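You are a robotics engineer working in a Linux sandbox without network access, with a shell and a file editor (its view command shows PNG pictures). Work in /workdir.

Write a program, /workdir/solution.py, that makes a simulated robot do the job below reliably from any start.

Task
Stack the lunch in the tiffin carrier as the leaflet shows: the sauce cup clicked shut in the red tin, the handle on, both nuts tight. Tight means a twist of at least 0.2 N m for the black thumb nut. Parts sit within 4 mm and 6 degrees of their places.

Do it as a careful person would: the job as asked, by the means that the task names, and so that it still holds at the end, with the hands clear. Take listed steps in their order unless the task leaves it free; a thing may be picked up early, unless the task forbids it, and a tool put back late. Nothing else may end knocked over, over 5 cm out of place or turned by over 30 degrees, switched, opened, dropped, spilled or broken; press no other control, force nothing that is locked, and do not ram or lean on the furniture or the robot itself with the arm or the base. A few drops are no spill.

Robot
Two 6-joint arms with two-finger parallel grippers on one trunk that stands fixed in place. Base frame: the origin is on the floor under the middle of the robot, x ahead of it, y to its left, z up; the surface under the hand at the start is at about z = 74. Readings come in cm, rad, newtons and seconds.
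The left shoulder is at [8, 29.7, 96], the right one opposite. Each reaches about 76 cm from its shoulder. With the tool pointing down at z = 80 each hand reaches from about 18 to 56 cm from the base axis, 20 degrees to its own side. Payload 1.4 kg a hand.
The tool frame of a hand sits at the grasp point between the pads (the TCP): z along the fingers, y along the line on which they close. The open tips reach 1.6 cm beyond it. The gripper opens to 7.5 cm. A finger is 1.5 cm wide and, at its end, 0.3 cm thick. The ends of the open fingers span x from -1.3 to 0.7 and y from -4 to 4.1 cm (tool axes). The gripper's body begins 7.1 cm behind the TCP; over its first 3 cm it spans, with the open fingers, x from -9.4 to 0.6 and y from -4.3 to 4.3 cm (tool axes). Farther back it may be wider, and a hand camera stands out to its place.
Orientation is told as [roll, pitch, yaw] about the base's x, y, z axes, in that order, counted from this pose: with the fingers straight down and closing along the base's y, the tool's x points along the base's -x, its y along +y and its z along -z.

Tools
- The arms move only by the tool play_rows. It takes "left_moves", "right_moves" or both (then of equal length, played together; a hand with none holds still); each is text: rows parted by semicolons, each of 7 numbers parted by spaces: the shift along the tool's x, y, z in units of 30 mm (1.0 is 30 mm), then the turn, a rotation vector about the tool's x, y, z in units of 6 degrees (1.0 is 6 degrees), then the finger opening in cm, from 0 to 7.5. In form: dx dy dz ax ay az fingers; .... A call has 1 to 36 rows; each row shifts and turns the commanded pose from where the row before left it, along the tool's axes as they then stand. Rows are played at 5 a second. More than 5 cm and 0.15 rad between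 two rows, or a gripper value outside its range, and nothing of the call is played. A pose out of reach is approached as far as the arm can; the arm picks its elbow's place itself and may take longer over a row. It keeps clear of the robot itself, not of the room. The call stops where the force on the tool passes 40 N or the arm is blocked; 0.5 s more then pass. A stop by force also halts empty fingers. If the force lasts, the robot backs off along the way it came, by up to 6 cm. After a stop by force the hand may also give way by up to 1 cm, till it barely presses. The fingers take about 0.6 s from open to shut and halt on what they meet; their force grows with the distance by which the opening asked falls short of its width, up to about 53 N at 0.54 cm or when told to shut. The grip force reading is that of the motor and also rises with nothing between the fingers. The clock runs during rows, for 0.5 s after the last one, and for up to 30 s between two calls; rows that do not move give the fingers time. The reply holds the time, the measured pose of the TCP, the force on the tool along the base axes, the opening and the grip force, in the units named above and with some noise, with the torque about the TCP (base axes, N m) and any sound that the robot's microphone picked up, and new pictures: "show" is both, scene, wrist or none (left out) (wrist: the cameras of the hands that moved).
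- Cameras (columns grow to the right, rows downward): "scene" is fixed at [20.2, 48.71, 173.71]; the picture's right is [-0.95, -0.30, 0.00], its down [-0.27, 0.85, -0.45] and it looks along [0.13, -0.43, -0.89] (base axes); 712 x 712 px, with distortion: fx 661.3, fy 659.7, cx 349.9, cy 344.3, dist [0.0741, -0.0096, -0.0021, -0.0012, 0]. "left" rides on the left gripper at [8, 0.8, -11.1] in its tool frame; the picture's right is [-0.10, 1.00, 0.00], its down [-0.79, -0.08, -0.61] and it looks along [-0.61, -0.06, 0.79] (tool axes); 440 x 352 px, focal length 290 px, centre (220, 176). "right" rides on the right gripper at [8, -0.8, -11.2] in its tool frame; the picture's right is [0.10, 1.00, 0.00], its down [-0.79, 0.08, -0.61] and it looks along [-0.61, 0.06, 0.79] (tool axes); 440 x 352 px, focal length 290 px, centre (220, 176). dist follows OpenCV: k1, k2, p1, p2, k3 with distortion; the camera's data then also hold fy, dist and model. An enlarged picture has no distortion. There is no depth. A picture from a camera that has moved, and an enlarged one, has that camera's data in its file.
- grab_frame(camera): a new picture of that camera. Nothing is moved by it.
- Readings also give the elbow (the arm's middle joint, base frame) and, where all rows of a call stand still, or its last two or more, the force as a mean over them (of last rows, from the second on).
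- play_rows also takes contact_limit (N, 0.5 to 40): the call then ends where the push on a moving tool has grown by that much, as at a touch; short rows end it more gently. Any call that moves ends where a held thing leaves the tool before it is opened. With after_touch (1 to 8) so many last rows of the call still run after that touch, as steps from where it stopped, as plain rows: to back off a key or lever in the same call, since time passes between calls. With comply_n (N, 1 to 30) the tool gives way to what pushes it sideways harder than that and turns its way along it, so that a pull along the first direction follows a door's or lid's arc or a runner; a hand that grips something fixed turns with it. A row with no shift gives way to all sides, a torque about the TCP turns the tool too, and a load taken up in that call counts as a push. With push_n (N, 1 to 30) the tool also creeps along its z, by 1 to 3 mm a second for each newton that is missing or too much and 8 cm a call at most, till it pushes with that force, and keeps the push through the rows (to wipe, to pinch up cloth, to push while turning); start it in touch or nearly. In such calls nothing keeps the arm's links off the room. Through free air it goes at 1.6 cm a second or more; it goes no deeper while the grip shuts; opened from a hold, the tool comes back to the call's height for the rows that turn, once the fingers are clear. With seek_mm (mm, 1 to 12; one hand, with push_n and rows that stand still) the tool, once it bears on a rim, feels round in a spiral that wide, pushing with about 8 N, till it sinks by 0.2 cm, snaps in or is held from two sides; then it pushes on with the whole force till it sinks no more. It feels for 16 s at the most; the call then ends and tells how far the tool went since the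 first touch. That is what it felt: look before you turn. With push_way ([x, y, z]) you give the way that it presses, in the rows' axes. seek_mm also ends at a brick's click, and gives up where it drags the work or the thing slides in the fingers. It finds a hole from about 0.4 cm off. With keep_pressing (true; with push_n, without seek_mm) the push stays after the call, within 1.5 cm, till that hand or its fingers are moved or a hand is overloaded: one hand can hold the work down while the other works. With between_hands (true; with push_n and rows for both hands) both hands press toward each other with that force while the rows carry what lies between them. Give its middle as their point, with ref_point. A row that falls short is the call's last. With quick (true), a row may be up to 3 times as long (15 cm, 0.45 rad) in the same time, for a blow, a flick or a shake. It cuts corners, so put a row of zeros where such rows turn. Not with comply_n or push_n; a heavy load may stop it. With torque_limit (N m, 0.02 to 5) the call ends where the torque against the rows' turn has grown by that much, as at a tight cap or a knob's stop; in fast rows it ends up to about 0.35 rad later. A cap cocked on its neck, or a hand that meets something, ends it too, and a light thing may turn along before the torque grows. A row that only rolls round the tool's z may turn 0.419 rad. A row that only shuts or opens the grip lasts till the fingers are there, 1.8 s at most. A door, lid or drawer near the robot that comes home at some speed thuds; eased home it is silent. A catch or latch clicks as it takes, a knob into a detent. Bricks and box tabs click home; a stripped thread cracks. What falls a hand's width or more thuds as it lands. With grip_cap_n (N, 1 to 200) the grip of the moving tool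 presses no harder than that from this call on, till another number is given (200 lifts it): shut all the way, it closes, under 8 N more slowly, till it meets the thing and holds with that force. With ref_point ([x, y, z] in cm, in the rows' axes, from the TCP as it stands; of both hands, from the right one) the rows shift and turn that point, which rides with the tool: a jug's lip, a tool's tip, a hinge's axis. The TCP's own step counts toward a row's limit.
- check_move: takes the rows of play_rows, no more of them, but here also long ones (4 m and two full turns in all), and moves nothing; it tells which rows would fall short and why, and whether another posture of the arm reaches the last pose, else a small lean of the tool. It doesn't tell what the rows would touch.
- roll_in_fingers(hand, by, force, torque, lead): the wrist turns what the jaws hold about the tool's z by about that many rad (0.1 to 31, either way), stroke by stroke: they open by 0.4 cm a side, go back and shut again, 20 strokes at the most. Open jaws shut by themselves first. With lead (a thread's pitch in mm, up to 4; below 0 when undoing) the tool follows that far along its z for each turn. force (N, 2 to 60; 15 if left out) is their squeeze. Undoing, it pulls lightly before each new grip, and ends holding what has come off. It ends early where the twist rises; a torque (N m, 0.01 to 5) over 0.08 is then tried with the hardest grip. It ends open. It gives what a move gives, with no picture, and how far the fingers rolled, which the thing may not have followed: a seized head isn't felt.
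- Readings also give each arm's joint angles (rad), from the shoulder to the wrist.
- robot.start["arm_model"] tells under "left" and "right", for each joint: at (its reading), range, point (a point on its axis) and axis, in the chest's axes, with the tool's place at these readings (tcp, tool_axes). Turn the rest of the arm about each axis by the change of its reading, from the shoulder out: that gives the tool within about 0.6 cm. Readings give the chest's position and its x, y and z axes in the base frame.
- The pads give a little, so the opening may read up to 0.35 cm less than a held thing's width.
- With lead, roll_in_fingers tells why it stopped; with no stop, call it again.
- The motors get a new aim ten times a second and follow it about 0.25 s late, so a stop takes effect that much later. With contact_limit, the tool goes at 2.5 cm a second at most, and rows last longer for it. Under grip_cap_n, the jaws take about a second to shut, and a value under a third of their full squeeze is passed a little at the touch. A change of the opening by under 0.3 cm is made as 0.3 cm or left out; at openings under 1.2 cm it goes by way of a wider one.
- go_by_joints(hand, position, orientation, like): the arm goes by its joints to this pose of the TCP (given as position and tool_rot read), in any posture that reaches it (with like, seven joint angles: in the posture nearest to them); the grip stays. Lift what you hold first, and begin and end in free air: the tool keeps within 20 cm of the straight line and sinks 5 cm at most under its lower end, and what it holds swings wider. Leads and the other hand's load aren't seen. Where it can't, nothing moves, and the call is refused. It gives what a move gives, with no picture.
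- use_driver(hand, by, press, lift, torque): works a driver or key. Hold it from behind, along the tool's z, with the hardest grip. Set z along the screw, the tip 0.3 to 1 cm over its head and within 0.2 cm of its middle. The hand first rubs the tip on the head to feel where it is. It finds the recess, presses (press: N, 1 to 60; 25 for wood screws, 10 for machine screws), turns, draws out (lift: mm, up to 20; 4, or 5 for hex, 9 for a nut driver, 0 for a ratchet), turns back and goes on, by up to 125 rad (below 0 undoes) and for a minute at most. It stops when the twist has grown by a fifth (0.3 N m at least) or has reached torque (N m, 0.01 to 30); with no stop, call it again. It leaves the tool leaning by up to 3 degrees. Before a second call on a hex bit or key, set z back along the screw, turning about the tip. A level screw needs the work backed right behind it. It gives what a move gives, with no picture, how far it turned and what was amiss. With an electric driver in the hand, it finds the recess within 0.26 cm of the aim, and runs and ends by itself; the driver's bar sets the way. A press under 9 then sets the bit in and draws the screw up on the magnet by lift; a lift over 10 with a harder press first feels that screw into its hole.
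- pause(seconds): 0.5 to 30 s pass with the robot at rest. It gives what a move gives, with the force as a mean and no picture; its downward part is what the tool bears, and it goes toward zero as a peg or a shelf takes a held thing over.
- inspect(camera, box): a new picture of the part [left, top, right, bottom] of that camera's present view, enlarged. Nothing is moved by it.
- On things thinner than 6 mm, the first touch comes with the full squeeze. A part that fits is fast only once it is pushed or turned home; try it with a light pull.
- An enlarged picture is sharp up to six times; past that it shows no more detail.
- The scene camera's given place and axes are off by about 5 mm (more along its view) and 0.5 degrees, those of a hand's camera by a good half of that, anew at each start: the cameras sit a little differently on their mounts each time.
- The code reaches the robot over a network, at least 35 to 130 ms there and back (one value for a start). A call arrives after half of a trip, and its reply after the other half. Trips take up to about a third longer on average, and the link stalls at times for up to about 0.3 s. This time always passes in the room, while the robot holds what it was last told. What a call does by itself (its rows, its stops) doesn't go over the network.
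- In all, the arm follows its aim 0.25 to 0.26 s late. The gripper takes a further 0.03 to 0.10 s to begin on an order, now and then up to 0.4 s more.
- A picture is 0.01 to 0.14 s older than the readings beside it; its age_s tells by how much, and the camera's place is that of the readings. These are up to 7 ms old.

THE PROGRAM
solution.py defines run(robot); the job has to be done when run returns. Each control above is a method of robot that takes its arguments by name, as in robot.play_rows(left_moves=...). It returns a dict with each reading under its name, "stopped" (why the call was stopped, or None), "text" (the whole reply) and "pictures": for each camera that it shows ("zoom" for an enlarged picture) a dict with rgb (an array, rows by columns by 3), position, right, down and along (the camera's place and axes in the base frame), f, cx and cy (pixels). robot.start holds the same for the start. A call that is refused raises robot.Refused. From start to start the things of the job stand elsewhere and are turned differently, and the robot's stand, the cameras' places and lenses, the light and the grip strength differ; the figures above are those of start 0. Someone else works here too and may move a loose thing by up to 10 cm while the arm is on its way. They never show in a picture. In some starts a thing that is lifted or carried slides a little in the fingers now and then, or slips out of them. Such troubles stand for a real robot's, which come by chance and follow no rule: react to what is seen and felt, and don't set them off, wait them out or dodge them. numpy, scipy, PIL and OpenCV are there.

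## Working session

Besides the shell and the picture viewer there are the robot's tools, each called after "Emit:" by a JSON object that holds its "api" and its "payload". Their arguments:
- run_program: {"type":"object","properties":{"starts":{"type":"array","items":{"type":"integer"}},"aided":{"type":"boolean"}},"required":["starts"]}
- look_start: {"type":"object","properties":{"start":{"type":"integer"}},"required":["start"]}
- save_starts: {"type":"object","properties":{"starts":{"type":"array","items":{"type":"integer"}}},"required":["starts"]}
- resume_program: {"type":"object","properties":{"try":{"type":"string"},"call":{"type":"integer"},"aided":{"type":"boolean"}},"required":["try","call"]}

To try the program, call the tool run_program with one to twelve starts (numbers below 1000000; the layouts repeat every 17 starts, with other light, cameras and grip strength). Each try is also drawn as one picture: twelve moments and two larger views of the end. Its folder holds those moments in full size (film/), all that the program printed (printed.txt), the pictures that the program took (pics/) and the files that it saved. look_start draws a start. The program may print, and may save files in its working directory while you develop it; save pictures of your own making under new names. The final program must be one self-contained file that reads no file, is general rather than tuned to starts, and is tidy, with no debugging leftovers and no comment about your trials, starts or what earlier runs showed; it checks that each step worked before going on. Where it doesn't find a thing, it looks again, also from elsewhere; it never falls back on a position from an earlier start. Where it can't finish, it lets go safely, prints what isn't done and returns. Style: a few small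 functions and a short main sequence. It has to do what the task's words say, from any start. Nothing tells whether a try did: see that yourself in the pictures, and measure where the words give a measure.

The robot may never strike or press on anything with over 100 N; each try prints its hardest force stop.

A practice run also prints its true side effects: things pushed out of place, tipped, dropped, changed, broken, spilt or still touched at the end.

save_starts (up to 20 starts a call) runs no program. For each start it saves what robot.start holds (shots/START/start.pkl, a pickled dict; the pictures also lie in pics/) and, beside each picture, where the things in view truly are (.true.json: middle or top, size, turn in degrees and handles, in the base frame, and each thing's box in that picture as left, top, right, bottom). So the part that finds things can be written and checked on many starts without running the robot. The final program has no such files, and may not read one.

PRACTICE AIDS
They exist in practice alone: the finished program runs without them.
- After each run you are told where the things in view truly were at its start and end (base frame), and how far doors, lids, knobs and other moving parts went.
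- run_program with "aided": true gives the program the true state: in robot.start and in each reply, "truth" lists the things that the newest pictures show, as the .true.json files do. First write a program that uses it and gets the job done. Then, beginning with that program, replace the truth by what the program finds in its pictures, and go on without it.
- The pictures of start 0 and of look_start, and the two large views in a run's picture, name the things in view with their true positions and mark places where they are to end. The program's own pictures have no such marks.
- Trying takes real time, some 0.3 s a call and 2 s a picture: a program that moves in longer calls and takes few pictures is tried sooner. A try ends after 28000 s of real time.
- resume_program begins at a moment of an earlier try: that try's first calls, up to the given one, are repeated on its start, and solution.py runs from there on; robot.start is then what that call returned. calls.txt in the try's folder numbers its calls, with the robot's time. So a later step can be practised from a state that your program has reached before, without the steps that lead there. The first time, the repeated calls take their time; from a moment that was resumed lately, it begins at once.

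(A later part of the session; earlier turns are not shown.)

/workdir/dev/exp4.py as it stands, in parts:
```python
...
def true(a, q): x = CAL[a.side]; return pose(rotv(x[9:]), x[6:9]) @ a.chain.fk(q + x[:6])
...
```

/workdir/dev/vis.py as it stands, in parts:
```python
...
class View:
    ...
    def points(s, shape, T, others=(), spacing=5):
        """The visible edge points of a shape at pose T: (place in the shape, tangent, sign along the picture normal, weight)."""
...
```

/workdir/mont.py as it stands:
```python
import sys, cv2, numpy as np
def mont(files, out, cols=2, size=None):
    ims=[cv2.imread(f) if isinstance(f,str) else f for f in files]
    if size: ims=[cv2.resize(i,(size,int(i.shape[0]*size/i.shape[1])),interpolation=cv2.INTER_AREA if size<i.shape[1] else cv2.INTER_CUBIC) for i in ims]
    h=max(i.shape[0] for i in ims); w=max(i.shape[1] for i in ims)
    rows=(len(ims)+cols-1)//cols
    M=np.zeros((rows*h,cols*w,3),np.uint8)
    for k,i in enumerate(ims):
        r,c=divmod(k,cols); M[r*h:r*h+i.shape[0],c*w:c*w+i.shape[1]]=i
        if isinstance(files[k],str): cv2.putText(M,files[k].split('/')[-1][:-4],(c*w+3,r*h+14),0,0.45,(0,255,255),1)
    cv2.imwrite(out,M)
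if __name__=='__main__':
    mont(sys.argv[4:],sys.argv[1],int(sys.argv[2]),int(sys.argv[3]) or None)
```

```bash
cd /workdir; cat dev/vis.py; cat dev/cal.py; cat dev/exp4.py
```

```text
import cv2
def apply(T, X): return np.asarray(X, float) @ T[:3, :3].T + T[:3, 3]
def ring(z, r, x=0.0, side=0, sign=0, span=1.45, gap=None, weight=1.0):
    """A level circle; side 1 keeps the half toward the eye, -1 the far half. sign 1: brighter outside."""
    def sample(eye, step):
        mid = np.arctan2(eye[1], eye[0] - x) + np.pi * (side < 0)
        half = span if side else np.pi
        n = max(int(2 * half * r / step), 10)
        a = mid + half * (2 * (np.arange(n) + 0.5) / n - 1)
        if gap: a = a[gap(r * np.cos(a) + x, r * np.sin(a))]
        out = np.c_[np.cos(a), np.sin(a), 0 * a]
        return out * r + [x, 0, z], np.c_[-out[:, 1], out[:, 0], 0 * a], out, sign, weight
    return sample
def line(a, b, weight=1.0):
    a, b = np.array(a, float), np.array(b, float)
    def sample(eye, step):
        n = max(int(np.linalg.norm(b - a) / step), 3)
        along = np.tile((b - a) / np.linalg.norm(b - a), (n, 1))
        return a + np.outer((np.arange(n) + 0.5) / n, b - a), along, along, 0, weight
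    return sample
def outline(a, b, r, sign=0, weight=1.0):
    """The two sides of a cylinder with the axis a-b, as they show from the eye."""
    a, b = np.array(a, float), np.array(b, float); axis = (b - a) / np.linalg.norm(b - a)
    def sample(eye, step):
        d = eye - a - axis * ((eye - a) @ axis); c = min(r / np.linalg.norm(d), 1.0); d /= np.linalg.norm(d)
        X, along = line(a, b)(eye, step)[:2]
        out = np.repeat([c * d + s * np.sqrt(1 - c * c) * np.cross(axis, d) for s in (1, -1)], len(X), 0)
        return np.vstack([X, X]) + r * out, np.vstack([along, along]), out, sign, weight * (c < 1)
    return sample
def wall(z0, z1, r, x=0.0, **k): return outline([x, 0, z0], [x, 0, z1], r, **k)
def tube(z0, z1, outer, inner=-1.0, x=0.0):
    def blocks(X, eye):
        d = eye - X; dz = np.where(np.abs(d[:, 2]) < 1e-6, 1e-6, d[:, 2])
        t = np.sort([(z0 + 0.03 - X[:, 2]) / dz, (z1 - 0.03 - X[:, 2]) / dz], 0).clip(0, 1)
        p, d = X[:, :2] - [x, 0], d[:, :2]
        at = lambda s: np.linalg.norm(p + d * s[:, None], axis=1)
        closest = at(np.clip(-(p * d).sum(1) / ((d * d).sum(1) + 1e-9), t[0], t[1]))
        return (t[1] > t[0]) & (closest < outer - 0.03) & (np.maximum(at(t[0]), at(t[1])) > inner + 0.03)
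    return blocks
def hull(corners, grow=-0.03):
    from scipy.spatial import ConvexHull
    planes = ConvexHull(corners).equations
    def blocks(X, eye):
        a = X @ planes[:, :3].T + planes[:, 3] - grow; b = eye @ planes[:, :3].T + planes[:, 3] - grow
        t = a / np.where(np.abs(a - b) < 1e-9, 1e-9, a - b)
        enter = np.where(a > 0, np.where(b > 0, 2, t), 0).max(1); leave = np.where((b > 0) & (a <= 0), t, 1).min(1)
        return enter < leave
    return blocks
def box(x, y, z): return hull([(a, b, c) for a in x for b in y for c in z])
class Shape:
    def __init__(s, edges, solids): s.edges, s.solids = edges, solids
    def hides(s, X, eye):
        return np.any([b(X, eye) for b in s.solids], 0) if s.solids else np.zeros(len(X), bool)
    def sample(s, eye, step):
        parts = [e(eye, step) for e in s.edges]
        cols = [np.vstack([p[i] for p in parts]) for i in range(3)] + [np.concatenate([np.full(len(p[0]), p[i], float) for p in parts]) for i in (3, 4)]
        keep = ~s.hides(cols[0], eye) & (cols[4] > 0)
        return [c[keep] for c in cols]
ROD = 7.0
def tin_shape(full):
    edges = [ring(5, 5.2, side=1, sign=-1), ring(4.79, 5.2, side=-1, sign=-1), ring(4.79, 5.5, side=1, sign=1), ring(5, 5.5, side=-1, sign=1),
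             wall(0.6, 4.6, 5.5), ring(0.42, 5.5, side=1, weight=0.5)]
    solids = [tube(0.4, 5, 5.5, 5.2), tube(0, 2.8 if full else 0.6, 5.3)]
    for x in (-ROD, ROD):
        free = lambda a, b: (np.abs(a) > 6.4)
        edges += [ring(4.66, 0.41, x, weight=2), ring(4.66, 1.15, x, gap=free, weight=1.5), ring(3.42, 1.15, x, side=1, gap=free)]
        solids += [tube(3.42, 4.66, 1.15, 0.41, x)]
    if not full: edges += [ring(1.2, 2.55, side=-1, weight=0.5)]
    return Shape(edges, solids)
def frame_shape():
    edges = [ring(0.4, 5.8, gap=lambda a, b: np.abs(b) > 1.3)]
    solids = [tube(0, 0.4, 5.8)]
    for s in (-1, 1):
        edges += [wall(0.8, 18.9, 0.3, s * ROD), ring(19.2, 0.2, s * ROD, side=-1, span=1.0), line([s * 8.3, -1.1, 0.38], [s * 8.3, 1.1, 0.38])]
        edges += [line([s * 5.8, y, 0.38], [s * 8.2, y, 0.38]) for y in (-1.2, 1.2)]
        solids += [tube(0, 19.1, 0.3, x=s * ROD)]
    return Shape(edges, solids)
def handle_shape():
    edges = [outline([-2.1, 0, 7.4], [2.1, 0, 7.4], 0.8)] + [line([-5.9, y, 3.48], [5.9, y, 3.48]) for y in (-0.8, 0.8)]
    solids = [box((-6.2, 6.2), (-0.8, 0.8), (3.05, 3.5)), hull([(x, 0.8 * np.cos(a), 7.4 + 0.8 * np.sin(a)) for x in (-2.2, 2.2) for a in np.arange(12) * np.pi / 6])]
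    for x in (-ROD, ROD):
        edges += [ring(3.5, 0.41, x, weight=2), ring(3.5, 1.0, x, gap=lambda a, b: np.abs(a) > 6.3, weight=1.5), wall(0.2, 3.0, 1.0, x), ring(0, 1.0, x, side=1, weight=0.5)]
        solids += [tube(0, 3.5, 1.0, 0.41, x)]
    return Shape(edges, solids)
SHAPES = {
    'frame': frame_shape(), 'yellow': tin_shape(True), 'green': tin_shape(True), 'red': tin_shape(False), 'handle': handle_shape(),
    'lid': Shape([ring(0.7, 5.65, side=-1, sign=-1), ring(0.7, 5.65, side=1, sign=-1), wall(1.3, 2.8, 1.5, sign=1), ring(2.85, 1.47, side=-1, sign=1), ring(1.3, 1.5, side=1, sign=1)], [tube(0, 0.7, 5.65), tube(0.7, 2.85, 1.5)]),
    'cup': Shape([ring(2.8, 2.03, side=-1, sign=-1), ring(2.8, 1.84, side=1, sign=1), wall(0.3, 2.6, 2.05, sign=-1), ring(0.08, 2.03, side=1, sign=-1)], [tube(0, 2.8, 2.03, 1.84), tube(0, 1.9, 2)]),
    'cap': Shape([ring(1.03, 2.38, side=-1), wall(0.1, 0.95, 2.4), ring(0.03, 2.4, side=1)], [tube(0, 1.0, 2.38)]),
    'nut': Shape([ring(1.7, 1.1, side=-1, sign=1, span=0.9), wall(0.1, 1.3, 1.3, sign=1), ring(0.03, 1.3, side=1, sign=1)], [tube(0, 1.4, 1.3), tube(0, 1.7, 1.1)]),
}
def hand_shape(width):
    solids = [box((-9.8, 1.1), (-4.8, 4.8), (-20, -6.6))]
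    for s in (-1, 1):
        solids.append(hull([(x, s * (width / 2 + y), z) for z, xs, ys in ((1.6, (-0.8, 0.7), (-0.1, 0.3)), (-4.5, (-6.5, 0.7), (0, 2.2)), (-7, (-9.4, 0.7), (0, 2.4))) for x in xs for y in ys], 0.25))
    return Shape([], solids)
class View:
    """One picture as a pinhole view; T is the camera's pose in the base frame."""
    def __init__(s, picture, T=None, blockers=()):
        s.rgb, s.f, s.c = picture['rgb'], picture['f'], np.array([picture['cx'], picture['cy']]) - 0.5
        s.T = T if T is not None else pose(Rot.from_matrix(np.c_[picture['right'], picture['down'], picture['along']]).as_matrix(), picture['position'])
        if picture.get('dist') is not None:
            K = lambda fy: np.array([[s.f, 0, s.c[0]], [0, fy, s.c[1]], [0, 0, 1]])
            s.rgb = cv2.remap(s.rgb, *cv2.initUndistortRectifyMap(K(picture.get('fy', s.f)), np.array(picture['dist'], float), None, K(s.f), s.rgb.shape[1::-1], cv2.CV_32FC1), cv2.INTER_LINEAR, borderMode=cv2.BORDER_REPLICATE)
        s.size = np.array(s.rgb.shape[1::-1]); s.blockers = list(blockers)
        s.img = cv2.GaussianBlur(np.sqrt(s.rgb.astype(np.float32) + 10), (0, 0), 0.7)
    def project(s, X):
        Y = apply(inv(s.T), X)
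        return Y[..., :2] / np.maximum(Y[..., 2:], 0.5) * s.f + s.c
    def inside(s, u, margin=3): return ((u > margin) & (u < s.size - 1 - margin)).all(-1)
    def points(s, shape, T, others=(), spacing=5):
        """The visible edge points of a shape at pose T: (place in the shape, tangent, sign along the picture normal, weight)."""
        eye = apply(inv(T), s.T[:3, 3])
        X, along, out, sign, weight = shape.sample(eye, max(spacing * np.linalg.norm(eye - [0, 0, 3]) / s.f, 0.06))
        W = apply(T, X); u = s.project(W); keep = s.inside(u)
        for other, P in list(others) + [(b, s.T @ P) for b, P in s.blockers]:
            keep &= ~other.hides(apply(inv(P), W), apply(inv(P), s.T[:3, 3]))
        t = s.project(apply(T, X + 0.01 * along)) - u
        n = t[:, ::-1] * [1, -1] / (np.linalg.norm(t, axis=1)[:, None] + 1e-9)
        sign = sign * np.sign(((s.project(apply(T, X + 0.01 * out)) - u) * n).sum(1))
        return X[keep], u[keep], n[keep], sign[keep], weight[keep]
    def profiles(s, u, n, sign, reach):
        """Edge strength along each normal, in half-pixel steps."""
        d = np.arange(-reach - 0.5, reach + 0.51, 0.5); t = n[:, ::-1] * [1, -1]; P = 0
        for k in (-2, -1, 0, 1, 2):
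            g = (u[:, None] + n[:, None] * d[:, None] + k * t[:, None]).astype(np.float32)
            P = P + cv2.remap(s.img, g[..., 0], g[..., 1], cv2.INTER_LINEAR, borderMode=cv2.BORDER_REPLICATE) / 5
        D = P[:, 2:] - P[:, :-2]
        return d[1:-1], np.linalg.norm(D, axis=2) * np.where(D.sum(2) * sign[:, None] < 0, 0.15, 1)
    def edges(s, u, n, sign, reach):
        """For each point the offset of the likeliest edge, and its strength."""
        d, G = s.profiles(u, n, sign, np.ceil(reach))
        peak = (G[:, 1:-1] >= G[:, :-2]) & (G[:, 1:-1] >= G[:, 2:])
        k = (np.sqrt(G[:, 1:-1]) * peak * np.exp(-(d[1:-1] / reach) ** 2)).argmax(1) + 1
        i = np.arange(len(k)); a, b, c = G[i, k - 1], G[i, k], G[i, k + 1]
        return d[k] + 0.25 * np.clip((a - c) / (a - 2 * b + c - 1e-9), -1, 1), b * peak[i, k - 1]
def nudge(T, x): return T @ pose(rotv(x[3:]), x[:3])
def draw(v, things, scale=2):
    im = cv2.resize(np.clip(v.rgb[..., ::-1] * (100 / v.rgb.mean()), 0, 255).astype(np.uint8), None, fx=scale, fy=scale, interpolation=cv2.INTER_CUBIC)
    for i, (sh, T) in enumerate(things):
        for u in v.points(sh, T, things[:i] + things[i + 1:])[1]: cv2.circle(im, tuple((((u + .5) * scale - .5) * 16).astype(int)), 12, (0, 255, 0), -1, cv2.LINE_AA, 4)
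    return im
import sys; sys.path[:0]=['/workdir/dev','/workdir']
from kin import *; from mont import mont
exec(open('/workdir/dev/vis.py').read())
import pickle, json
NM={'tiffin frame':'frame','yellow rice tin':'yellow','green adobo tin':'green','red sauce tin':'red','sauce cup':'cup','tiffin lid':'lid','carrying handle':'handle','sauce cup lid':'cap','black thumb nut':'nut'}
def truths(tl): return [(NM[t['name']],pose(rotv([0,0,np.radians(t['yaw'])]),[*t['centre'][:2],t['foot_top_z'][0]])) for t in tl if t['name'] in NM]
def campts(v,things):
    o=[]
    for i,(sh,T) in enumerate(things):
        X,u,n,sg,w=v.points(sh,T,things[:i]+things[i+1:],3); o.append((apply(T,X),u,n,sg,w,np.full(len(w),i)))
    return [np.concatenate(c) for c in zip(*o)]
def coarse(v,things,R=36):
    best=(-1,)
    T0=v.T.copy(); gx,gy=[cv2.GaussianBlur(cv2.Sobel(v.img,cv2.CV_32F,*o),(0,0),1) for o in ((1,0),(0,1))]
    W,u,n,sg,w,_=[c[::2] for c in campts(v,things)]
    for lev,(rg,st,rr) in enumerate(((.12,.012,np.arange(-.09,.091,.03)),(.012,.004,(-.015,0,.015)))):
        for a in np.arange(-rg,rg+1e-6,st):
            for b in np.arange(-rg,rg+1e-6,st):
                for c in rr:
                    v.T=nudge(T0,[0,0,0,a,b,c]); q=v.project(W); ok=v.inside(q); q=np.round(q[ok]).astype(int)
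                    D=gx[q[:,1],q[:,0]]*n[ok,:1]+gy[q[:,1],q[:,0]]*n[ok,1:]
                    s=(np.sqrt(np.linalg.norm(D,axis=1))*np.where(D.sum(1)*sg[ok]<0,.3,1)).sum()
                    if s>best[0]: best=(s,v.T)
        T0=best[1]
    v.T=T0
def fitcam(v,things,reaches=(6,5,4,3,3,2,2,1.5,1.5)):
    for r in reaches:
        W,u,n,sg,w,_=campts(v,things); d,g=v.edges(u,n,sg,r); w=w*np.minimum(g/.5,1); T0=v.T; J=[]
        for k in range(6):
            v.T=nudge(T0,np.eye(6)[k]*1e-4); J.append(((v.project(W)-u)*n).sum(1)/1e-4)
        J=np.array(J).T; x=np.zeros(6)
        for it in range(6):
            ww=w/(1+((d-J@x)/(r/4))**2); H=J.T@(J*ww[:,None])+np.eye(6)*1; x=np.linalg.solve(H,J.T@(ww*d))
        v.T=nudge(T0,x)
    return np.median(np.abs(d-J@x)),H,(W,u,n,d,ww,_)
if __name__=='__main__':
    L=pickle.load(open('runs/004_start7/log.pkl','rb'))
    th=[(SHAPES[k],T) for k,T in truths(json.load(open('shots/7/pics/000_scene.true.json'))['things'])]
    ims=[]; out=[]; last=None
    for i,p in enumerate(L):
        h=p['cam']; v=View(p); T0=v.T.copy(); v.blockers=[(hand_shape(7.5),inv(v.T)@p['T'][h])]
        if p['tag']=='cal' or last is None or i==44: coarse(v,th)
        else: v.T=T0@last
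        m,H,_=fitcam(v,th); last=inv(T0)@v.T
        tool=v.T@inv(T0)@p['T'][h]
        out.append(dict(h=h,tag=p['tag'],q=p['q'][h],Tr=p['T'][h],C0=T0,C=v.T,H=H,m=m,F=p['F'][h]))
        if p['tag']=='cal': print(i,h[0],p['q'][h].round(2),'dp',(tool[:3,3]-p['T'][h][:3,3]).round(2),'dw',np.degrees(vec(tool[:3,:3]@p['T'][h][:3,:3].T)).round(1),round(m,2))
        if i in (0,3,5,7,22,24,27,44): ims.append(draw(v,th,1))
    pickle.dump(out,open('/tmp/cal.pkl','wb')); mont(ims,'/tmp/d.png',4)
CAL = {'right': np.r_[np.radians([-0.45,-0.3,1.02,0.7,1.17,1.31]), [-0.05,0.4,0.43], np.radians([0.19,0.43,0.42])], 'left': np.r_[np.radians([-1.61,-0.49,1.02,0.9,1.52,-0.11]), [0.12,0.1,-0.14], np.radians([-0.11,-0.36,-2.31])]}
def true(a, q): x = CAL[a.side]; return pose(rotv(x[9:]), x[6:9]) @ a.chain.fk(q + x[:6])
def go(a, G, fine=False, **k):
    x = CAL[a.side]; q, e = a.chain.ik(inv(pose(rotv(x[9:]), x[6:9])) @ G, a.q)
    if e > .05: print('reach', e)
    r = a.line(a.chain.fk(q - x[:6]), still=2, **k)
    if fine: r = a.line(a.chain.fk(q - x[:6]), still=2)
    return r
def zoom_at(robot, cam, p, X, cm, tag, A):
    u = proj(p, X); z = (np.asarray(X) - p['position']) @ p['along']; h, w = p['rgb'].shape[:2]
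    hw = max(cm * p['f'] / z / 2, w / 12); hh = hw * h / w
    u = np.clip(u, [hw, hh], [w - hw, h - hh])
    return snap(robot, cam, tag, A, [u[0] - hw, u[1] - hh, u[0] + hw, u[1] + hh])
def show(a, p, name):
    print(true(a, a.q)[:3, 3].round(2), a.F, a.width, a.r[a.side + '_finger_force'], a.r[a.side + '_torque'], [(t['centre'], t['yaw'], t['tilt']) for t in p['truth'] if t['name'] == name])
def run(robot):
    R, L = Arm(robot, 'right'), Arm(robot, 'left'); A = [R, L]; S = robot.start['pictures']['scene']
    def see(a, tag, name, X):
        show(a, zoom_at(robot, 'scene', S, X, 36, tag, A), name); snap(robot, a.side, tag, A)
    rod = np.array([39.4 - 7 * np.cos(np.radians(87)), -0.4 - 7 * np.sin(np.radians(87)), 91.5])
    go(R, tool(rod + [0, 0, 5], 35, 8)); go(R, tool(rod, 35, 0), True); R.fingers(0, 5)
    see(R, 'grip', 'tiffin frame', rod - [0, -5, 8])
    go(R, tool(rod + [0, 0, 1.5], 35, 0), True, step=0.5); see(R, 'lift', 'tiffin frame', rod - [0, -5, 8])
    rod2 = rod + [-8, 2, 0]
    go(R, tool(rod2 + [0, 0, 1.5], -5, 0), True, step=1, turn=.06); see(R, 'moved', 'tiffin frame', rod2 - [0, -5, 8])
    go(R, tool(rod2, -5, 0), True, step=0.5); R.fingers(4, 5); go(R, tool(rod2 + [0, 0, 5], -5, 0)); see(R, 'down', 'tiffin frame', rod2 - [0, -5, 8])
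    go(R, tool([28, -45, 96], 0, 0))
    c = np.array([28.9, 23.0, 79.4])
    for yaw, tilt, deep in ((-60, 0, 0.0), (-60, 25, 0.0)):
        a = np.radians(yaw); g = c + 5.35 * np.array([np.sin(a), -np.cos(a), 0]) - [0, 0, deep]
        L.fingers(2.0); go(L, tool(g + [0, 0, 6], yaw, tilt)); go(L, tool(g, yaw, tilt), True, step=1); see(L, 'at', 'yellow rice tin', c)
        L.fingers(0, 5); see(L, 'shut', 'yellow rice tin', c)
        go(L, tool(g + [0, 0, 5], yaw, tilt), True, step=1); see(L, 'up', 'yellow rice tin', c)
        L.read(robot.pause(seconds=15)); see(L, 'wait', 'yellow rice tin', c)
        go(L, tool(g + [0, 0, .2], yaw, tilt), True, step=0.5); L.fingers(2.0); go(L, tool(g + [0, 0, 8], yaw, tilt))
    save()
```

View /workdir/start0/pics/000_scene.png

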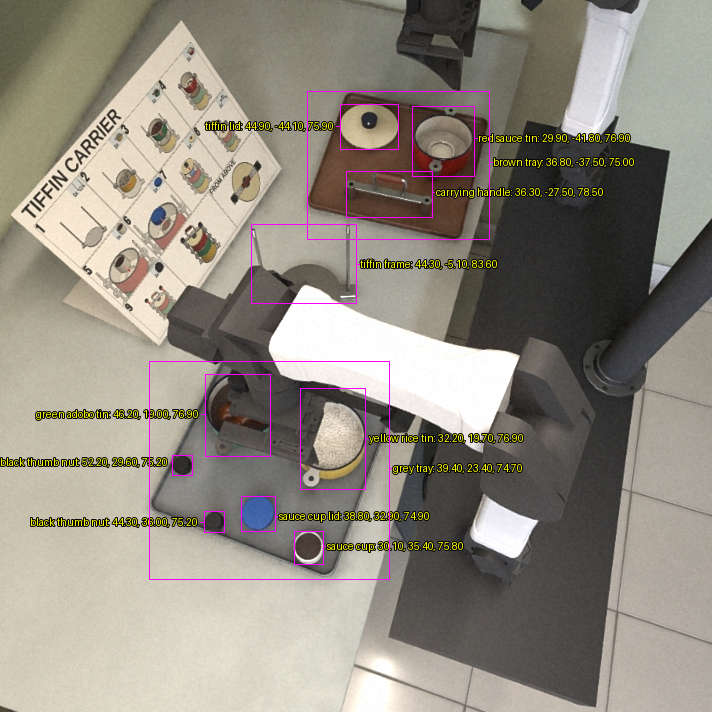

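```bash
cd /workdir; python3 mont.py /tmp/m.png 4 440 $(for s in 0 1 2 3 5 8; do echo shots/$s/pics/000_left.png shots/$s/pics/000_right.png; done); python3 - <<'E'
import pickle,json,numpy as np
for s in range(17):
    d=pickle.load(open(f'shots/{s}/start.pkl','rb')); t={x['name']:x for x in json.load(open(f'shots/{s}/pics/000_scene.true.json'))['things']}
    f=lambda n:(tuple(round(v) for v in t[n]['centre'][:2]),t[n]['yaw']) if n in t else None
    print(s,d['chest position'],[round(v) for v in d['left_position']],[round(v) for v in d['right_position']],'G',f('grey tray'),'B',f('brown tray'),'F',f('tiffin frame'),'L',f('leaflet'), round(d['pictures']['left']['f']))
print(t['leaflet']); print(d['pictures']['left'].keys())
E
```

```text
0 [0.01, -0.01, 96.0] [30, 26, 100] [29, -42, 96] G ((39, 23), -93.0) B ((37, -38), -88.0) F ((44, -5), -159.0) L None 290
1 [-0.03, -0.0, 95.98] [20, 52, 96] [30, -39, 96] G ((44, 30), -89.0) B ((44, -29), -93.0) F ((47, 0), 179.0) L None 290
2 [-0.0, -0.01, 96.0] [27, 45, 99] [25, -47, 96] G ((45, 14), -83.0) B ((44, -47), -77.0) F ((48, -17), 77.0) L None 290
3 [-0.01, 0.0, 96.01] [27, 4, 97] [23, -49, 100] G ((37, 10), -88.0) B ((40, -54), -103.0) F ((37, -19), 68.0) L None 290
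4 [-0.01, 0.01, 96.0] [31, 12, 99] [34, -20, 97] G ((37, 15), -90.0) B ((42, -49), -94.0) F ((35, -15), -49.0) L ((72, -24), -81.0) 290
5 [0.01, 0.01, 96.0] [29, 42, 97] [36, -23, 97] G ((46, 7), -91.0) B ((48, -51), -84.0) F ((45, -23), -85.0) L None 290
6 [-0.0, -0.02, 96.0] [33, 27, 100] [29, -41, 96] G ((47, 28), -90.0) B ((49, -34), -94.0) F ((49, -1), 66.0) L None 290
7 [0.01, 0.01, 96.02] [34, 29, 97] [30, -39, 98] G ((36, 27), -91.0) B ((39, -31), -93.0) F ((39, 0), -93.0) L None 290
8 [-0.02, 0.01, 96.01] [31, 13, 97] [27, -45, 96] G ((44, 20), -91.0) B ((43, -43), -97.0) F ((48, -14), 120.0) L None 290
9 [-0.01, -0.02, 96.0] [32, 23, 100] [32, -9, 97] G ((46, 22), -91.0) B ((51, -39), -84.0) F ((53, -7), 6.0) L None 290
10 [0.0, -0.0, 96.01] [33, 21, 96] [32, -8, 97] G ((43, 25), -95.0) B ((42, -36), -90.0) F ((50, -2), -41.0) L None 290
11 [0.01, -0.02, 95.99] [26, 45, 102] [26, -47, 102] G None B ((49, -48), -104.0) F ((45, -15), -60.0) L None 290
12 [0.01, -0.01, 96.0] [32, 24, 99] [29, -41, 96] G ((43, 29), -87.0) B ((47, -35), -86.0) F ((46, -3), 39.0) L None 290
13 [0.0, 0.02, 95.99] [30, 14, 102] [30, -15, 102] G ((42, 15), -88.0) B ((43, -45), -91.0) F ((44, -16), 114.0) L None 290
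14 [0.01, -0.01, 96.01] [24, 48, 102] [28, -43, 100] G ((48, 23), -93.0) B ((49, -38), -101.0) F ((55, -9), -42.0) L None 290
15 [-0.0, 0.01, 95.99] [33, 23, 100] [32, -9, 97] G ((35, 23), -87.0) B ((32, -38), -90.0) F ((29, -8), 115.0) L ((67, 2), -85.0) 290
16 [-0.0, -0.0, 96.01] [21, 51, 96] [29, -40, 98] G ((44, 28), -81.0) B ((46, -32), -96.0) F ((48, -2), -103.0) L None 290Traceback (most recent call last):
  File "<stdin>", line 6, in <module>
KeyError: 'leaflet'
```

View /tmp/m.png

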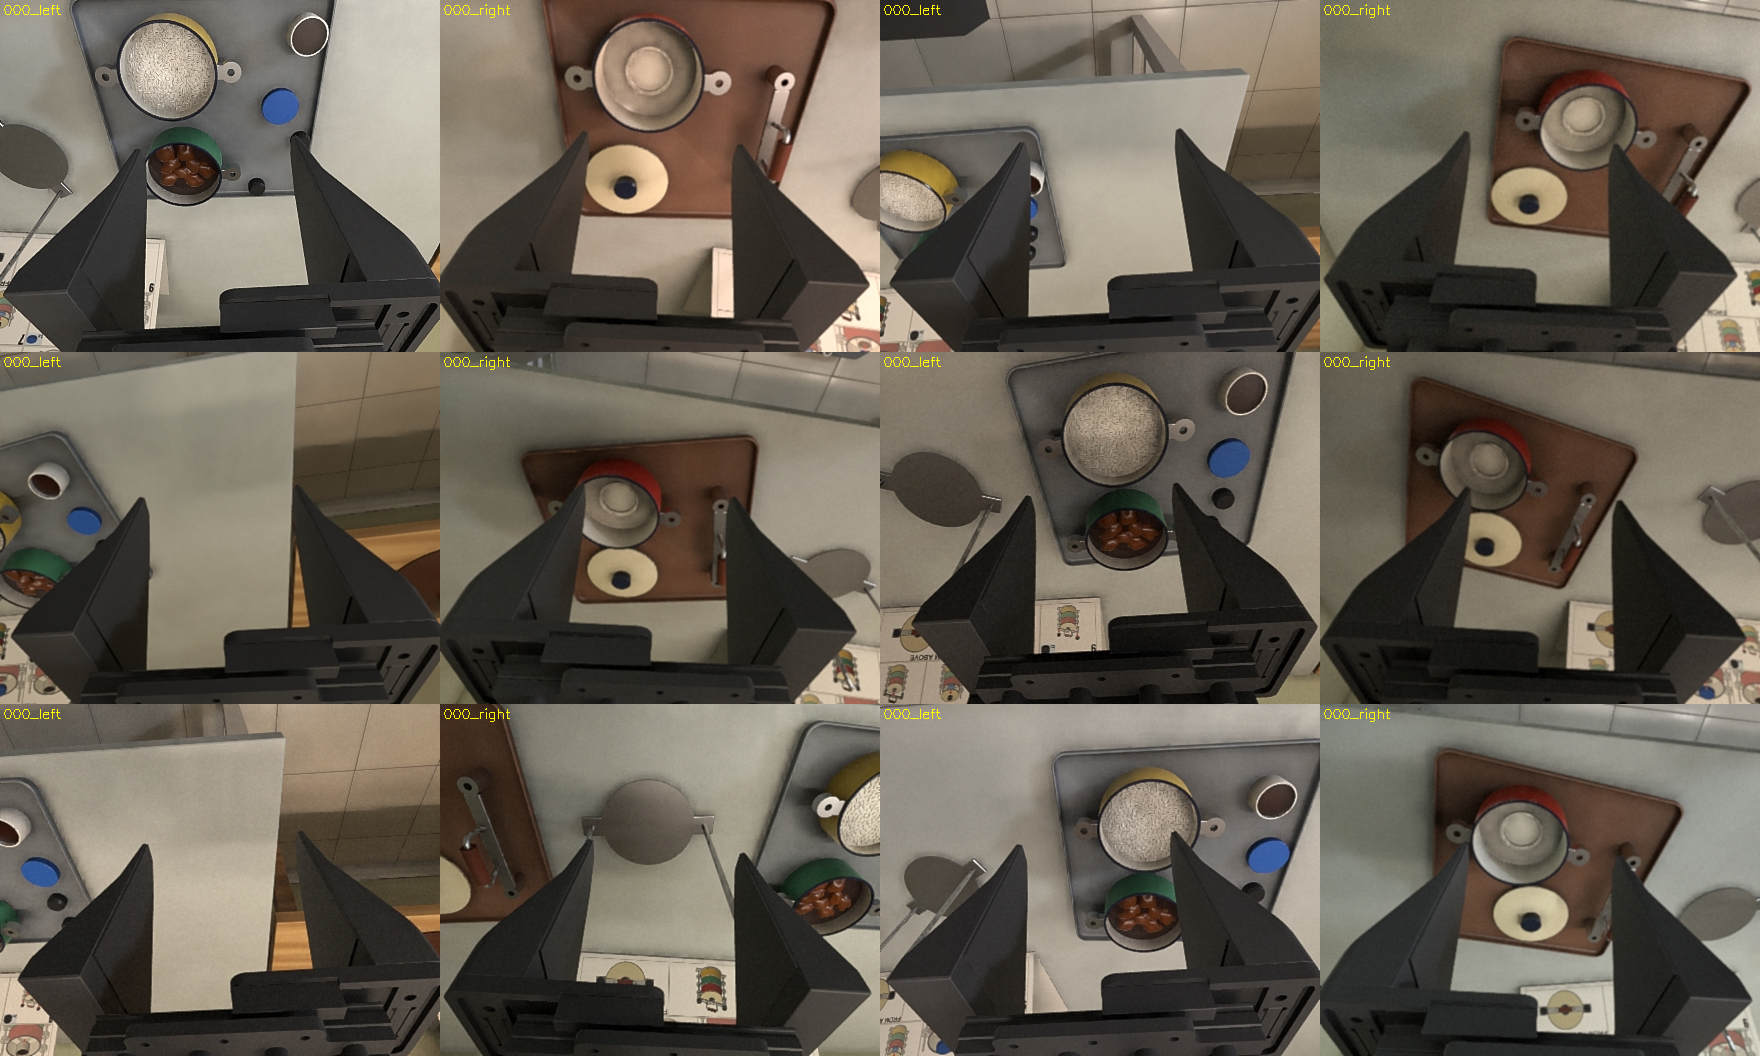

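```bash
cd /workdir; mkdir -p src; cat > src/p1_geom.py <<'E'
"""Stacks the lunch in the tiffin carrier. Lengths are in cm, angles in rad, forces in N.

Wire models of the things are fitted to the hand cameras' pictures. A Kalman filter folds the fits
into one estimate of where the things are and how far the arms' readings are off.
"""
import itertools

import cv2
import numpy as np
from scipy.spatial import ConvexHull
from scipy.spatial.transform import Rotation

TABLE = 74.0
TRAY_FLOOR = 0.4
ROD = 7.0
ROD_TOP = 19.2
DEG = np.pi / 180


class Trouble(Exception):
    """A step did not work."""


# ---------------------------------------------------------------- poses and kinematics

def pose(place=(0, 0, 0), turn=(0, 0, 0)):
    T = np.eye(4)
    T[:3, :3], T[:3, 3] = cv2.Rodrigues(np.array(turn, float))[0], place
    return T


def inv(T):
    return np.linalg.inv(T)


def twist(T):
    return np.r_[T[:3, 3], Rotation.from_matrix(T[:3, :3]).as_rotvec()]


def apply(T, X):
    return np.asarray(X, float) @ T[:3, :3].T + T[:3, 3]


def wrap(angle):
    return (angle + np.pi) % (2 * np.pi) - np.pi


def level(x, y, z, yaw=0.0):
    return pose((x, y, z), (0, 0, yaw))


def yaw_of(T):
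    return np.arctan2(T[1, 0], T[0, 0])


def raised(T, height):
    return pose((0, 0, height)) @ T


def gap(A, B):
    """The distance and the angle between two poses."""
    d = twist(inv(A) @ B)
    return np.linalg.norm(d[:3]), np.linalg.norm(d[3:])


DOWN = pose(turn=(0, np.pi, 0))


def tool_pose(place, yaw=0.0, tilt=0.0, lean=0.0):
    """Fingers down; a tilt above 0 points them away from the camera's side."""
    return level(*place, yaw) @ pose(turn=(0, -tilt, 0)) @ pose(turn=(lean, 0, 0)) @ DOWN


UPPER_ARM, FOREARM, BEND = 26.4, np.hypot(6, 24.5), np.arctan2(6, 24.5)
TOOL = pose((4.4, 0, 16.63))
LIMITS = np.array([[-1.9, 1.9], [-1.53, 2.06], [BEND, 3.05], [-1.53, 1.53], [-1.53, 1.53], [-2.06, 2.06]])


def links(q):
    """The poses of upper arm, forearm, wrist and tool in the arm's own base frame."""
    upper = level(0, 0, 0, q[0]) @ pose((2, 0, 0), (0, q[1], 0))
    fore = upper @ pose((0, 0, UPPER_ARM), (0, q[2], 0))
    wrist = fore @ pose((-6, 0, 24.5), (0, q[3], 0))
    return upper, fore, wrist, wrist @ pose((0, 0, 7.4), (q[4], 0, 0)) @ level(0, 0, 0, q[5]) @ TOOL


def joints(T):
    """The joint angles for a tool pose in the arm's own base frame; out of reach, the elbow is straight."""
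    x, y, z = apply(T, -TOOL[:3, 3])
    heading = np.arctan2(y, x)
    R = level(0, 0, 0, -heading)[:3, :3] @ T[:3, :3]
    pitch = np.arctan2(R[0, 2], R[2, 2]) % (2 * np.pi)
    out, up = np.hypot(x, y) - 2 - 7.4 * np.sin(pitch), z - 7.4 * np.cos(pitch)
    elbow = np.arccos(np.clip((out ** 2 + up ** 2 - UPPER_ARM ** 2 - FOREARM ** 2) / (2 * UPPER_ARM * FOREARM), -1, 1))
    shoulder = np.arctan2(out, up) - np.arctan2(FOREARM * np.sin(elbow), UPPER_ARM + FOREARM * np.cos(elbow))
    return np.array([heading, shoulder, elbow + BEND, pitch - shoulder - elbow - BEND,
                     -np.arcsin(np.clip(R[1, 2], -1, 1)), np.arctan2(R[1, 0], R[1, 1])])


def joint_room(q):
    """How far the joints are from their limits; a nearly straight elbow counts as a limit."""
    return np.min(np.minimum(q - LIMITS[:, 0], LIMITS[:, 1] - q) - [0, 0, 0.2, 0, 0, 0])

E
cat > src/p2_shapes.py <<'E'

# ---------------------------------------------------------------- models of the things and of the robot
# An edge is a function of the eye's place and a spacing. It gives points, their tangents, the outward
# direction, a sign (1: brighter outside, -1: darker outside, 0: either) and a weight.

def ring(z, r, x=0.0, side=0, sign=0, span=1.45, keep=None, weight=1.0):
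    """A level circle; side 1 is its half toward the eye, -1 its far half."""
    def sample(eye, step):
        half = span if side else np.pi
        n = max(int(2 * half * r / step), 10)
        a = np.arctan2(eye[1], eye[0] - x) + np.pi * (side < 0) + half * (2 * (np.arange(n) + 0.5) / n - 1)
        if keep:
            a = a[keep(r * np.cos(a) + x, r * np.sin(a))]
        out = np.c_[np.cos(a), np.sin(a), 0 * a]
        return out * r + [x, 0, z], np.c_[-out[:, 1], out[:, 0], 0 * a], out, sign, weight
    return sample


def line(a, b, weight=1.0):
    a, b = np.array(a, float), np.array(b, float)

    def sample(eye, step):
        n = max(int(np.linalg.norm(b - a) / step), 3)
        along = np.tile((b - a) / np.linalg.norm(b - a), (n, 1))
        return a + np.outer((np.arange(n) + 0.5) / n, b - a), along, along, 0, weight
    return sample


def outline(a, b, r, sign=0, weight=1.0):
    """The two sides of a cylinder with the axis a-b, as they show from the eye."""
    def sample(eye, step):
        X, along = line(a, b)(eye, step)[:2]
        toward = eye - a - along[0] * ((eye - a) @ along[0])
        c = min(r / np.linalg.norm(toward), 1.0)
        toward /= np.linalg.norm(toward)
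        out = np.repeat([c * toward + s * np.sqrt(1 - c * c) * np.cross(along[0], toward) for s in (1, -1)], len(X), 0)
        return np.vstack([X, X]) + r * out, np.vstack([along, along]), out, sign, weight * (c < 1)
    return sample


def wall(z0, z1, r, x=0.0, **options):
    return outline([x, 0, z0], [x, 0, z1], r, **options)


def spread(a, b, step):
    return np.linspace(a, b, int(np.linalg.norm(np.subtract(b, a)) / step) + 2)


class Tube:
    """An upright cylinder, hollow if it has an inner radius."""

    def __init__(self, z0, z1, outer, inner=-1.0, x=0.0):
        self.z, self.outer, self.inner, self.x = np.array([z0, z1]), outer, inner, x
        circles = [(z, outer) for z in spread(z0, z1, 0.8)] + [(z1, r) for r in spread(max(inner, 0), outer, 0.8)]
        self.points = np.vstack([ring(z, r, x)(np.ones(3), 0.5)[0] for z, r in circles])

    def hides(self, X, eye):
        d = eye - X
        t = np.sort(((self.z + [0.03, -0.03])[:, None] - X[:, 2]) / (d[:, 2] + 1e-9), 0).clip(0, 1)
        p, d = X[:, :2] - [self.x, 0], d[:, :2]
        nearest = np.clip(-(p * d).sum(1) / ((d * d).sum(1) + 1e-9), *t)
        first, last, least = (np.linalg.norm(p + d * s[:, None], axis=1) for s in (*t, nearest))
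        return (t[1] > t[0]) & (least < self.outer - 0.03) & (np.maximum(first, last) > self.inner + 0.03)


class Block:
    """The convex hull of some corners; its shadow in a picture is taken wider by the halo."""

    def __init__(self, corners, halo=-0.03, step=0.5):
        hull = ConvexHull(corners)
        self.planes, self.halo = np.unique(hull.equations.round(5), axis=0), halo
        sides = {tuple(sorted(pair)) for face in hull.simplices for pair in itertools.combinations(face, 2)}
        self.points = np.vstack([spread(hull.points[a], hull.points[b], step) for a, b in sides])

    def heights(self, X):
        return X @ self.planes[:, :3].T + self.planes[:, 3]

    def hides(self, X, eye):
        a, b = self.heights(X) - self.halo, self.heights(eye) - self.halo
        t = a / (a - b + 1e-12)
        return np.where(a > 0, np.where(b > 0, 2, t), 0).max(1) < np.where((b > 0) & (a <= 0), t, 1).min(1)


def box(x, y, z, **options):
    return Block(list(itertools.product(x, y, z)), **options)


class Shape:
    """Edges to fit, solids that hide and obstruct, painted lines as (edge, colour), and the turn that looks alike."""

    def __init__(self, edges, solids, paint=(), period=0.0):
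        self.edges, self.solids, self.paint, self.period = edges, solids, paint, period
        self.points = np.vstack([solid.points for solid in solids])
        self.radius, self.height = np.hypot(*self.points.T[:2]).max(), self.points[:, 2].max()

    def hides(self, X, eye):
        return np.any([solid.hides(X, eye) for solid in self.solids], 0)

    def sample(self, edges, eye, step):
        parts = [edge(eye, step) for edge in edges]
        columns = [np.vstack([p[i] for p in parts]) for i in range(3)]
        columns += [np.concatenate([np.full(len(p[0]), p[i], float) for p in parts]) for i in (3, 4)]
        keep = ~self.hides(columns[0], eye) & (columns[4] > 0)
        return [column[keep] for column in columns]


def tin_shape(colour, filling):
    edges = [ring(5, 5.2, side=1, sign=-1), ring(4.79, 5.2, side=-1, sign=-1), ring(4.79, 5.5, side=1, sign=1),
             ring(5, 5.5, side=-1, sign=1), wall(0.6, 4.6, 5.5), ring(0.42, 5.5, side=1, weight=0.5)]
    solids = [Tube(0.4, 5, 5.5, 5.2), Tube(0, filling, 5.2)]
    for x in (-ROD, ROD):
        free = dict(keep=lambda a, b: np.abs(a) > 6.4)
        edges += [ring(4.66, 0.41, x, weight=2), ring(4.66, 1.15, x, weight=1.5, **free), ring(3.42, 1.15, x, 1, **free)]
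        solids += [Tube(3.42, 4.66, 1.15, 0.41, x)]
    return Shape(edges, solids, [(ring(2.8, 5.5, side=1, span=0.8), colour)], np.pi)


def frame_shape():
    edges, solids = [ring(0.4, 5.8, keep=lambda a, b: np.abs(b) > 1.3)], [Tube(0, 0.4, 5.8)]
    for s in (-1, 1):
        edges += [wall(0.8, ROD_TOP - 0.3, 0.3, s * ROD), ring(ROD_TOP, 0.2, s * ROD, side=-1, span=1.0)]
        edges += [line([s * 8.3, -1.1, 0.38], [s * 8.3, 1.1, 0.38])]
        edges += [line([s * 5.8, y, 0.38], [s * 8.2, y, 0.38]) for y in (-1.2, 1.2)]
        solids += [Tube(0, ROD_TOP - 0.1, 0.3, x=s * ROD), box((s * 5.7, s * 8.3), (-1.2, 1.2), (0, 0.38))]
    return Shape(edges, solids, [(ring(0.42, 4), 'grey')], np.pi)


def handle_shape():
    edges = [outline([-2.1, 0, 7.4], [2.1, 0, 7.4], 0.8)] + [line([-5.9, y, 3.48], [5.9, y, 3.48]) for y in (-0.8, 0.8)]
    grip = [(x, 0.8 * np.cos(a), 7.4 + 0.8 * np.sin(a)) for x in (-2.2, 2.2) for a in np.arange(8) * np.pi / 4]
    solids = [box((-6.2, 6.2), (-0.8, 0.8), (3.05, 3.5)), Block(grip)]
    for s in (-1, 1):
        x = s * ROD
        edges += [ring(3.5, 0.41, x, weight=2), ring(3.5, 1.0, x, keep=lambda a, b: np.abs(a) > 6.3, weight=1.5),
                  wall(0.2, 3.0, 1.0, x), ring(0, 1.0, x, side=1, weight=0.5)]
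        solids += [Tube(0, 3.5, 1.0, 0.41, x), Tube(3.5, 7.6, 0.3, x=s * 2.7)]
    return Shape(edges, solids, [(line([-1.7, 0, 8.2], [1.7, 0, 8.2]), 'brown')], np.pi)


def tray_shape(colour, height):
    edges, solids = [], []
    for k in range(4):
        T = level(0, 0, 0, k * np.pi / 2)
        edges += [line(*apply(T, [(14.45, y, height - 0.1) for y in (-12.5, 12.5)]))]
        solids += [Block(apply(T, list(itertools.product((13.9, 14.5), (-14.5, 14.5), (0, height - 0.1)))), -0.2, 0.7)]
    return Shape(edges, solids, [(ring(TRAY_FLOOR, 12), colour)], np.pi / 2)


NUT = Shape([ring(1.7, 1.1, side=-1, sign=1, span=0.9), wall(0.1, 1.3, 1.3, sign=1), ring(0.03, 1.3, side=1, sign=1)],
            [Tube(0, 1.4, 1.3), Tube(0, 1.7, 1.1)], [(ring(1.7, 0.7), 'black')])
SHAPES = {
    'yellow tin': tin_shape('yellow', 2.8),
    'red tin': tin_shape('red', 0.6),
    'green tin': tin_shape('green', 2.8),
    'lid': Shape([ring(0.7, 5.65, sign=-1), wall(1.3, 2.8, 1.5, sign=1), ring(2.85, 1.47, side=-1, sign=1),
                  ring(1.3, 1.5, side=1, sign=1)], [Tube(0, 0.7, 5.65), Tube(0.7, 2.85, 1.5)],
                 [(ring(1.0, 4.2), 'cream'), (ring(2.9, 0.8), 'black')]),
    'frame': frame_shape(),
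    'grey tray': tray_shape('grey', 1.4),
    'brown tray': tray_shape('brown', 2.0),
    'handle': handle_shape(),
    'cap': Shape([ring(1.03, 2.38, side=-1), wall(0.1, 0.95, 2.4), ring(0.03, 2.4, side=1)], [Tube(0, 1.0, 2.38)],
                 [(ring(1.1, 1.5), 'blue')]),
    'cup': Shape([ring(2.8, 2.03, side=-1, sign=-1), ring(2.8, 1.84, side=1, sign=1), wall(0.3, 2.6, 2.05, sign=-1),
                  ring(0.08, 2.03, side=1, sign=-1)], [Tube(0, 2.8, 2.03, 1.84), Tube(0, 1.9, 2)],
                 [(ring(2.4, 0.6), 'sauce')]),
    'first nut': NUT,
    'second nut': NUT,
}

ROBOT_PART = dict(halo=0.3, step=1.5)
FINGERS = [Block([(x, s * y, z) for z, xs, ys in ((1.6, (-0.75, 0.7), (0, 0.3)), (-2, (-3.7, 0.7), (0, 0.9)),
                                                  (-6.6, (-9.4, 0.7), (0, 2.4))) for x in xs for y in ys], **ROBOT_PART)
           for s in (-1, 1)]
HAND = [box((-9.5, 1.1), (-4.8, 4.8), (-11, -6.6), **ROBOT_PART), box((-7.5, -1.3), (-3.1, 3.1), (-20, -11), **ROBOT_PART)]
CAMERA = box((0, 10.8), (-2.2, 2.2), (-13.8, -10.4), **ROBOT_PART)
ARM = [box((-4.5, 4.5), (-4.5, 4.5), (0, 30), **ROBOT_PART), box((-10, -1), (-4, 4), (-4, 28), **ROBOT_PART),
       box((-9.5, 3.5), (-3.6, 3.6), (-3.5, 11), **ROBOT_PART)]

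E
python3 - <<'E'
import pickle,numpy as np
L=pickle.load(open('/workdir/runs/005_start13/log.pkl','rb'))
for p in L[:4]: print({k:(v if k not in('rgb','truth','q','T','F') else '') for k,v in p.items()})
d=pickle.load(open('/workdir/shots/3/start.pkl','rb')); print({k:v for k,v in d['pictures']['left'].items() if k!='rgb'}, d['left_position'], d['left_tool_rot'])
E
```

```text
{'position': array([-10.1 , 106.11, 124.71]), 'right': array([-0.9128, -0.4084,  0.    ]), 'down': array([-0.1347,  0.3011, -0.944 ]), 'along': array([ 0.3856, -0.8617, -0.3298]), 'f': 4571.2, 'cx': 456.4, 'cy': -46.1, 'age_s': 0.054, 'rgb': '', 'tag': 'yellow_rice_tin', 'cam': 'scene', 'q': '', 'T': '', 'F': '', 'width': {'right': 7.49, 'left': 7.49}, 'truth': ''}
{'position': array([-10.1 , 106.11, 124.71]), 'right': array([-0.9128, -0.4084,  0.    ]), 'down': array([-0.1347,  0.3011, -0.944 ]), 'along': array([ 0.3856, -0.8617, -0.3298]), 'f': 4758.7, 'cx': 968.7, 'cy': 21.0, 'age_s': 0.088, 'rgb': '', 'tag': 'green_adobo_tin', 'cam': 'scene', 'q': '', 'T': '', 'F': '', 'width': {'right': 7.49, 'left': 7.49}, 'truth': ''}
{'position': array([-10.1 , 106.11, 124.71]), 'right': array([-0.9128, -0.4084,  0.    ]), 'down': array([-0.1347,  0.3011, -0.944 ]), 'along': array([ 0.3856, -0.8617, -0.3298]), 'f': 5807.7, 'cx': 752.0, 'cy': -579.4, 'age_s': 0.055, 'rgb': '', 'tag': 'sauce_cup', 'cam': 'scene', 'q': '', 'T': '', 'F': '', 'width': {'right': 7.49, 'left': 7.49}, 'truth': ''}
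{'position': array([-10.1 , 106.11, 124.71]), 'right': array([-0.9128, -0.4084,  0.    ]), 'down': array([-0.1347,  0.3011, -0.944 ]), 'along': array([ 0.3856, -0.8617, -0.3298]), 'f': 5823.9, 'cx': 1075.8, 'cy': -488.6, 'age_s': 0.033, 'rgb': '', 'tag': 'sauce_cup_lid', 'cam': 'scene', 'q': '', 'T': '', 'F': '', 'width': {'right': 7.49, 'left': 7.49}, 'truth': ''}
{'position': array([ 19.01,   5.16, 107.61]), 'right': array([0.1076, 0.9942, 0.001 ]), 'down': array([ 0.7801, -0.0851,  0.6199]), 'along': array([ 0.6164, -0.0659, -0.7847]), 'f': 290.1, 'cx': 220.0, 'cy': 176.0, 'age_s': 0.124} [27.12, 4.25, 96.53] [0.002, -0.011, -0.01]
```

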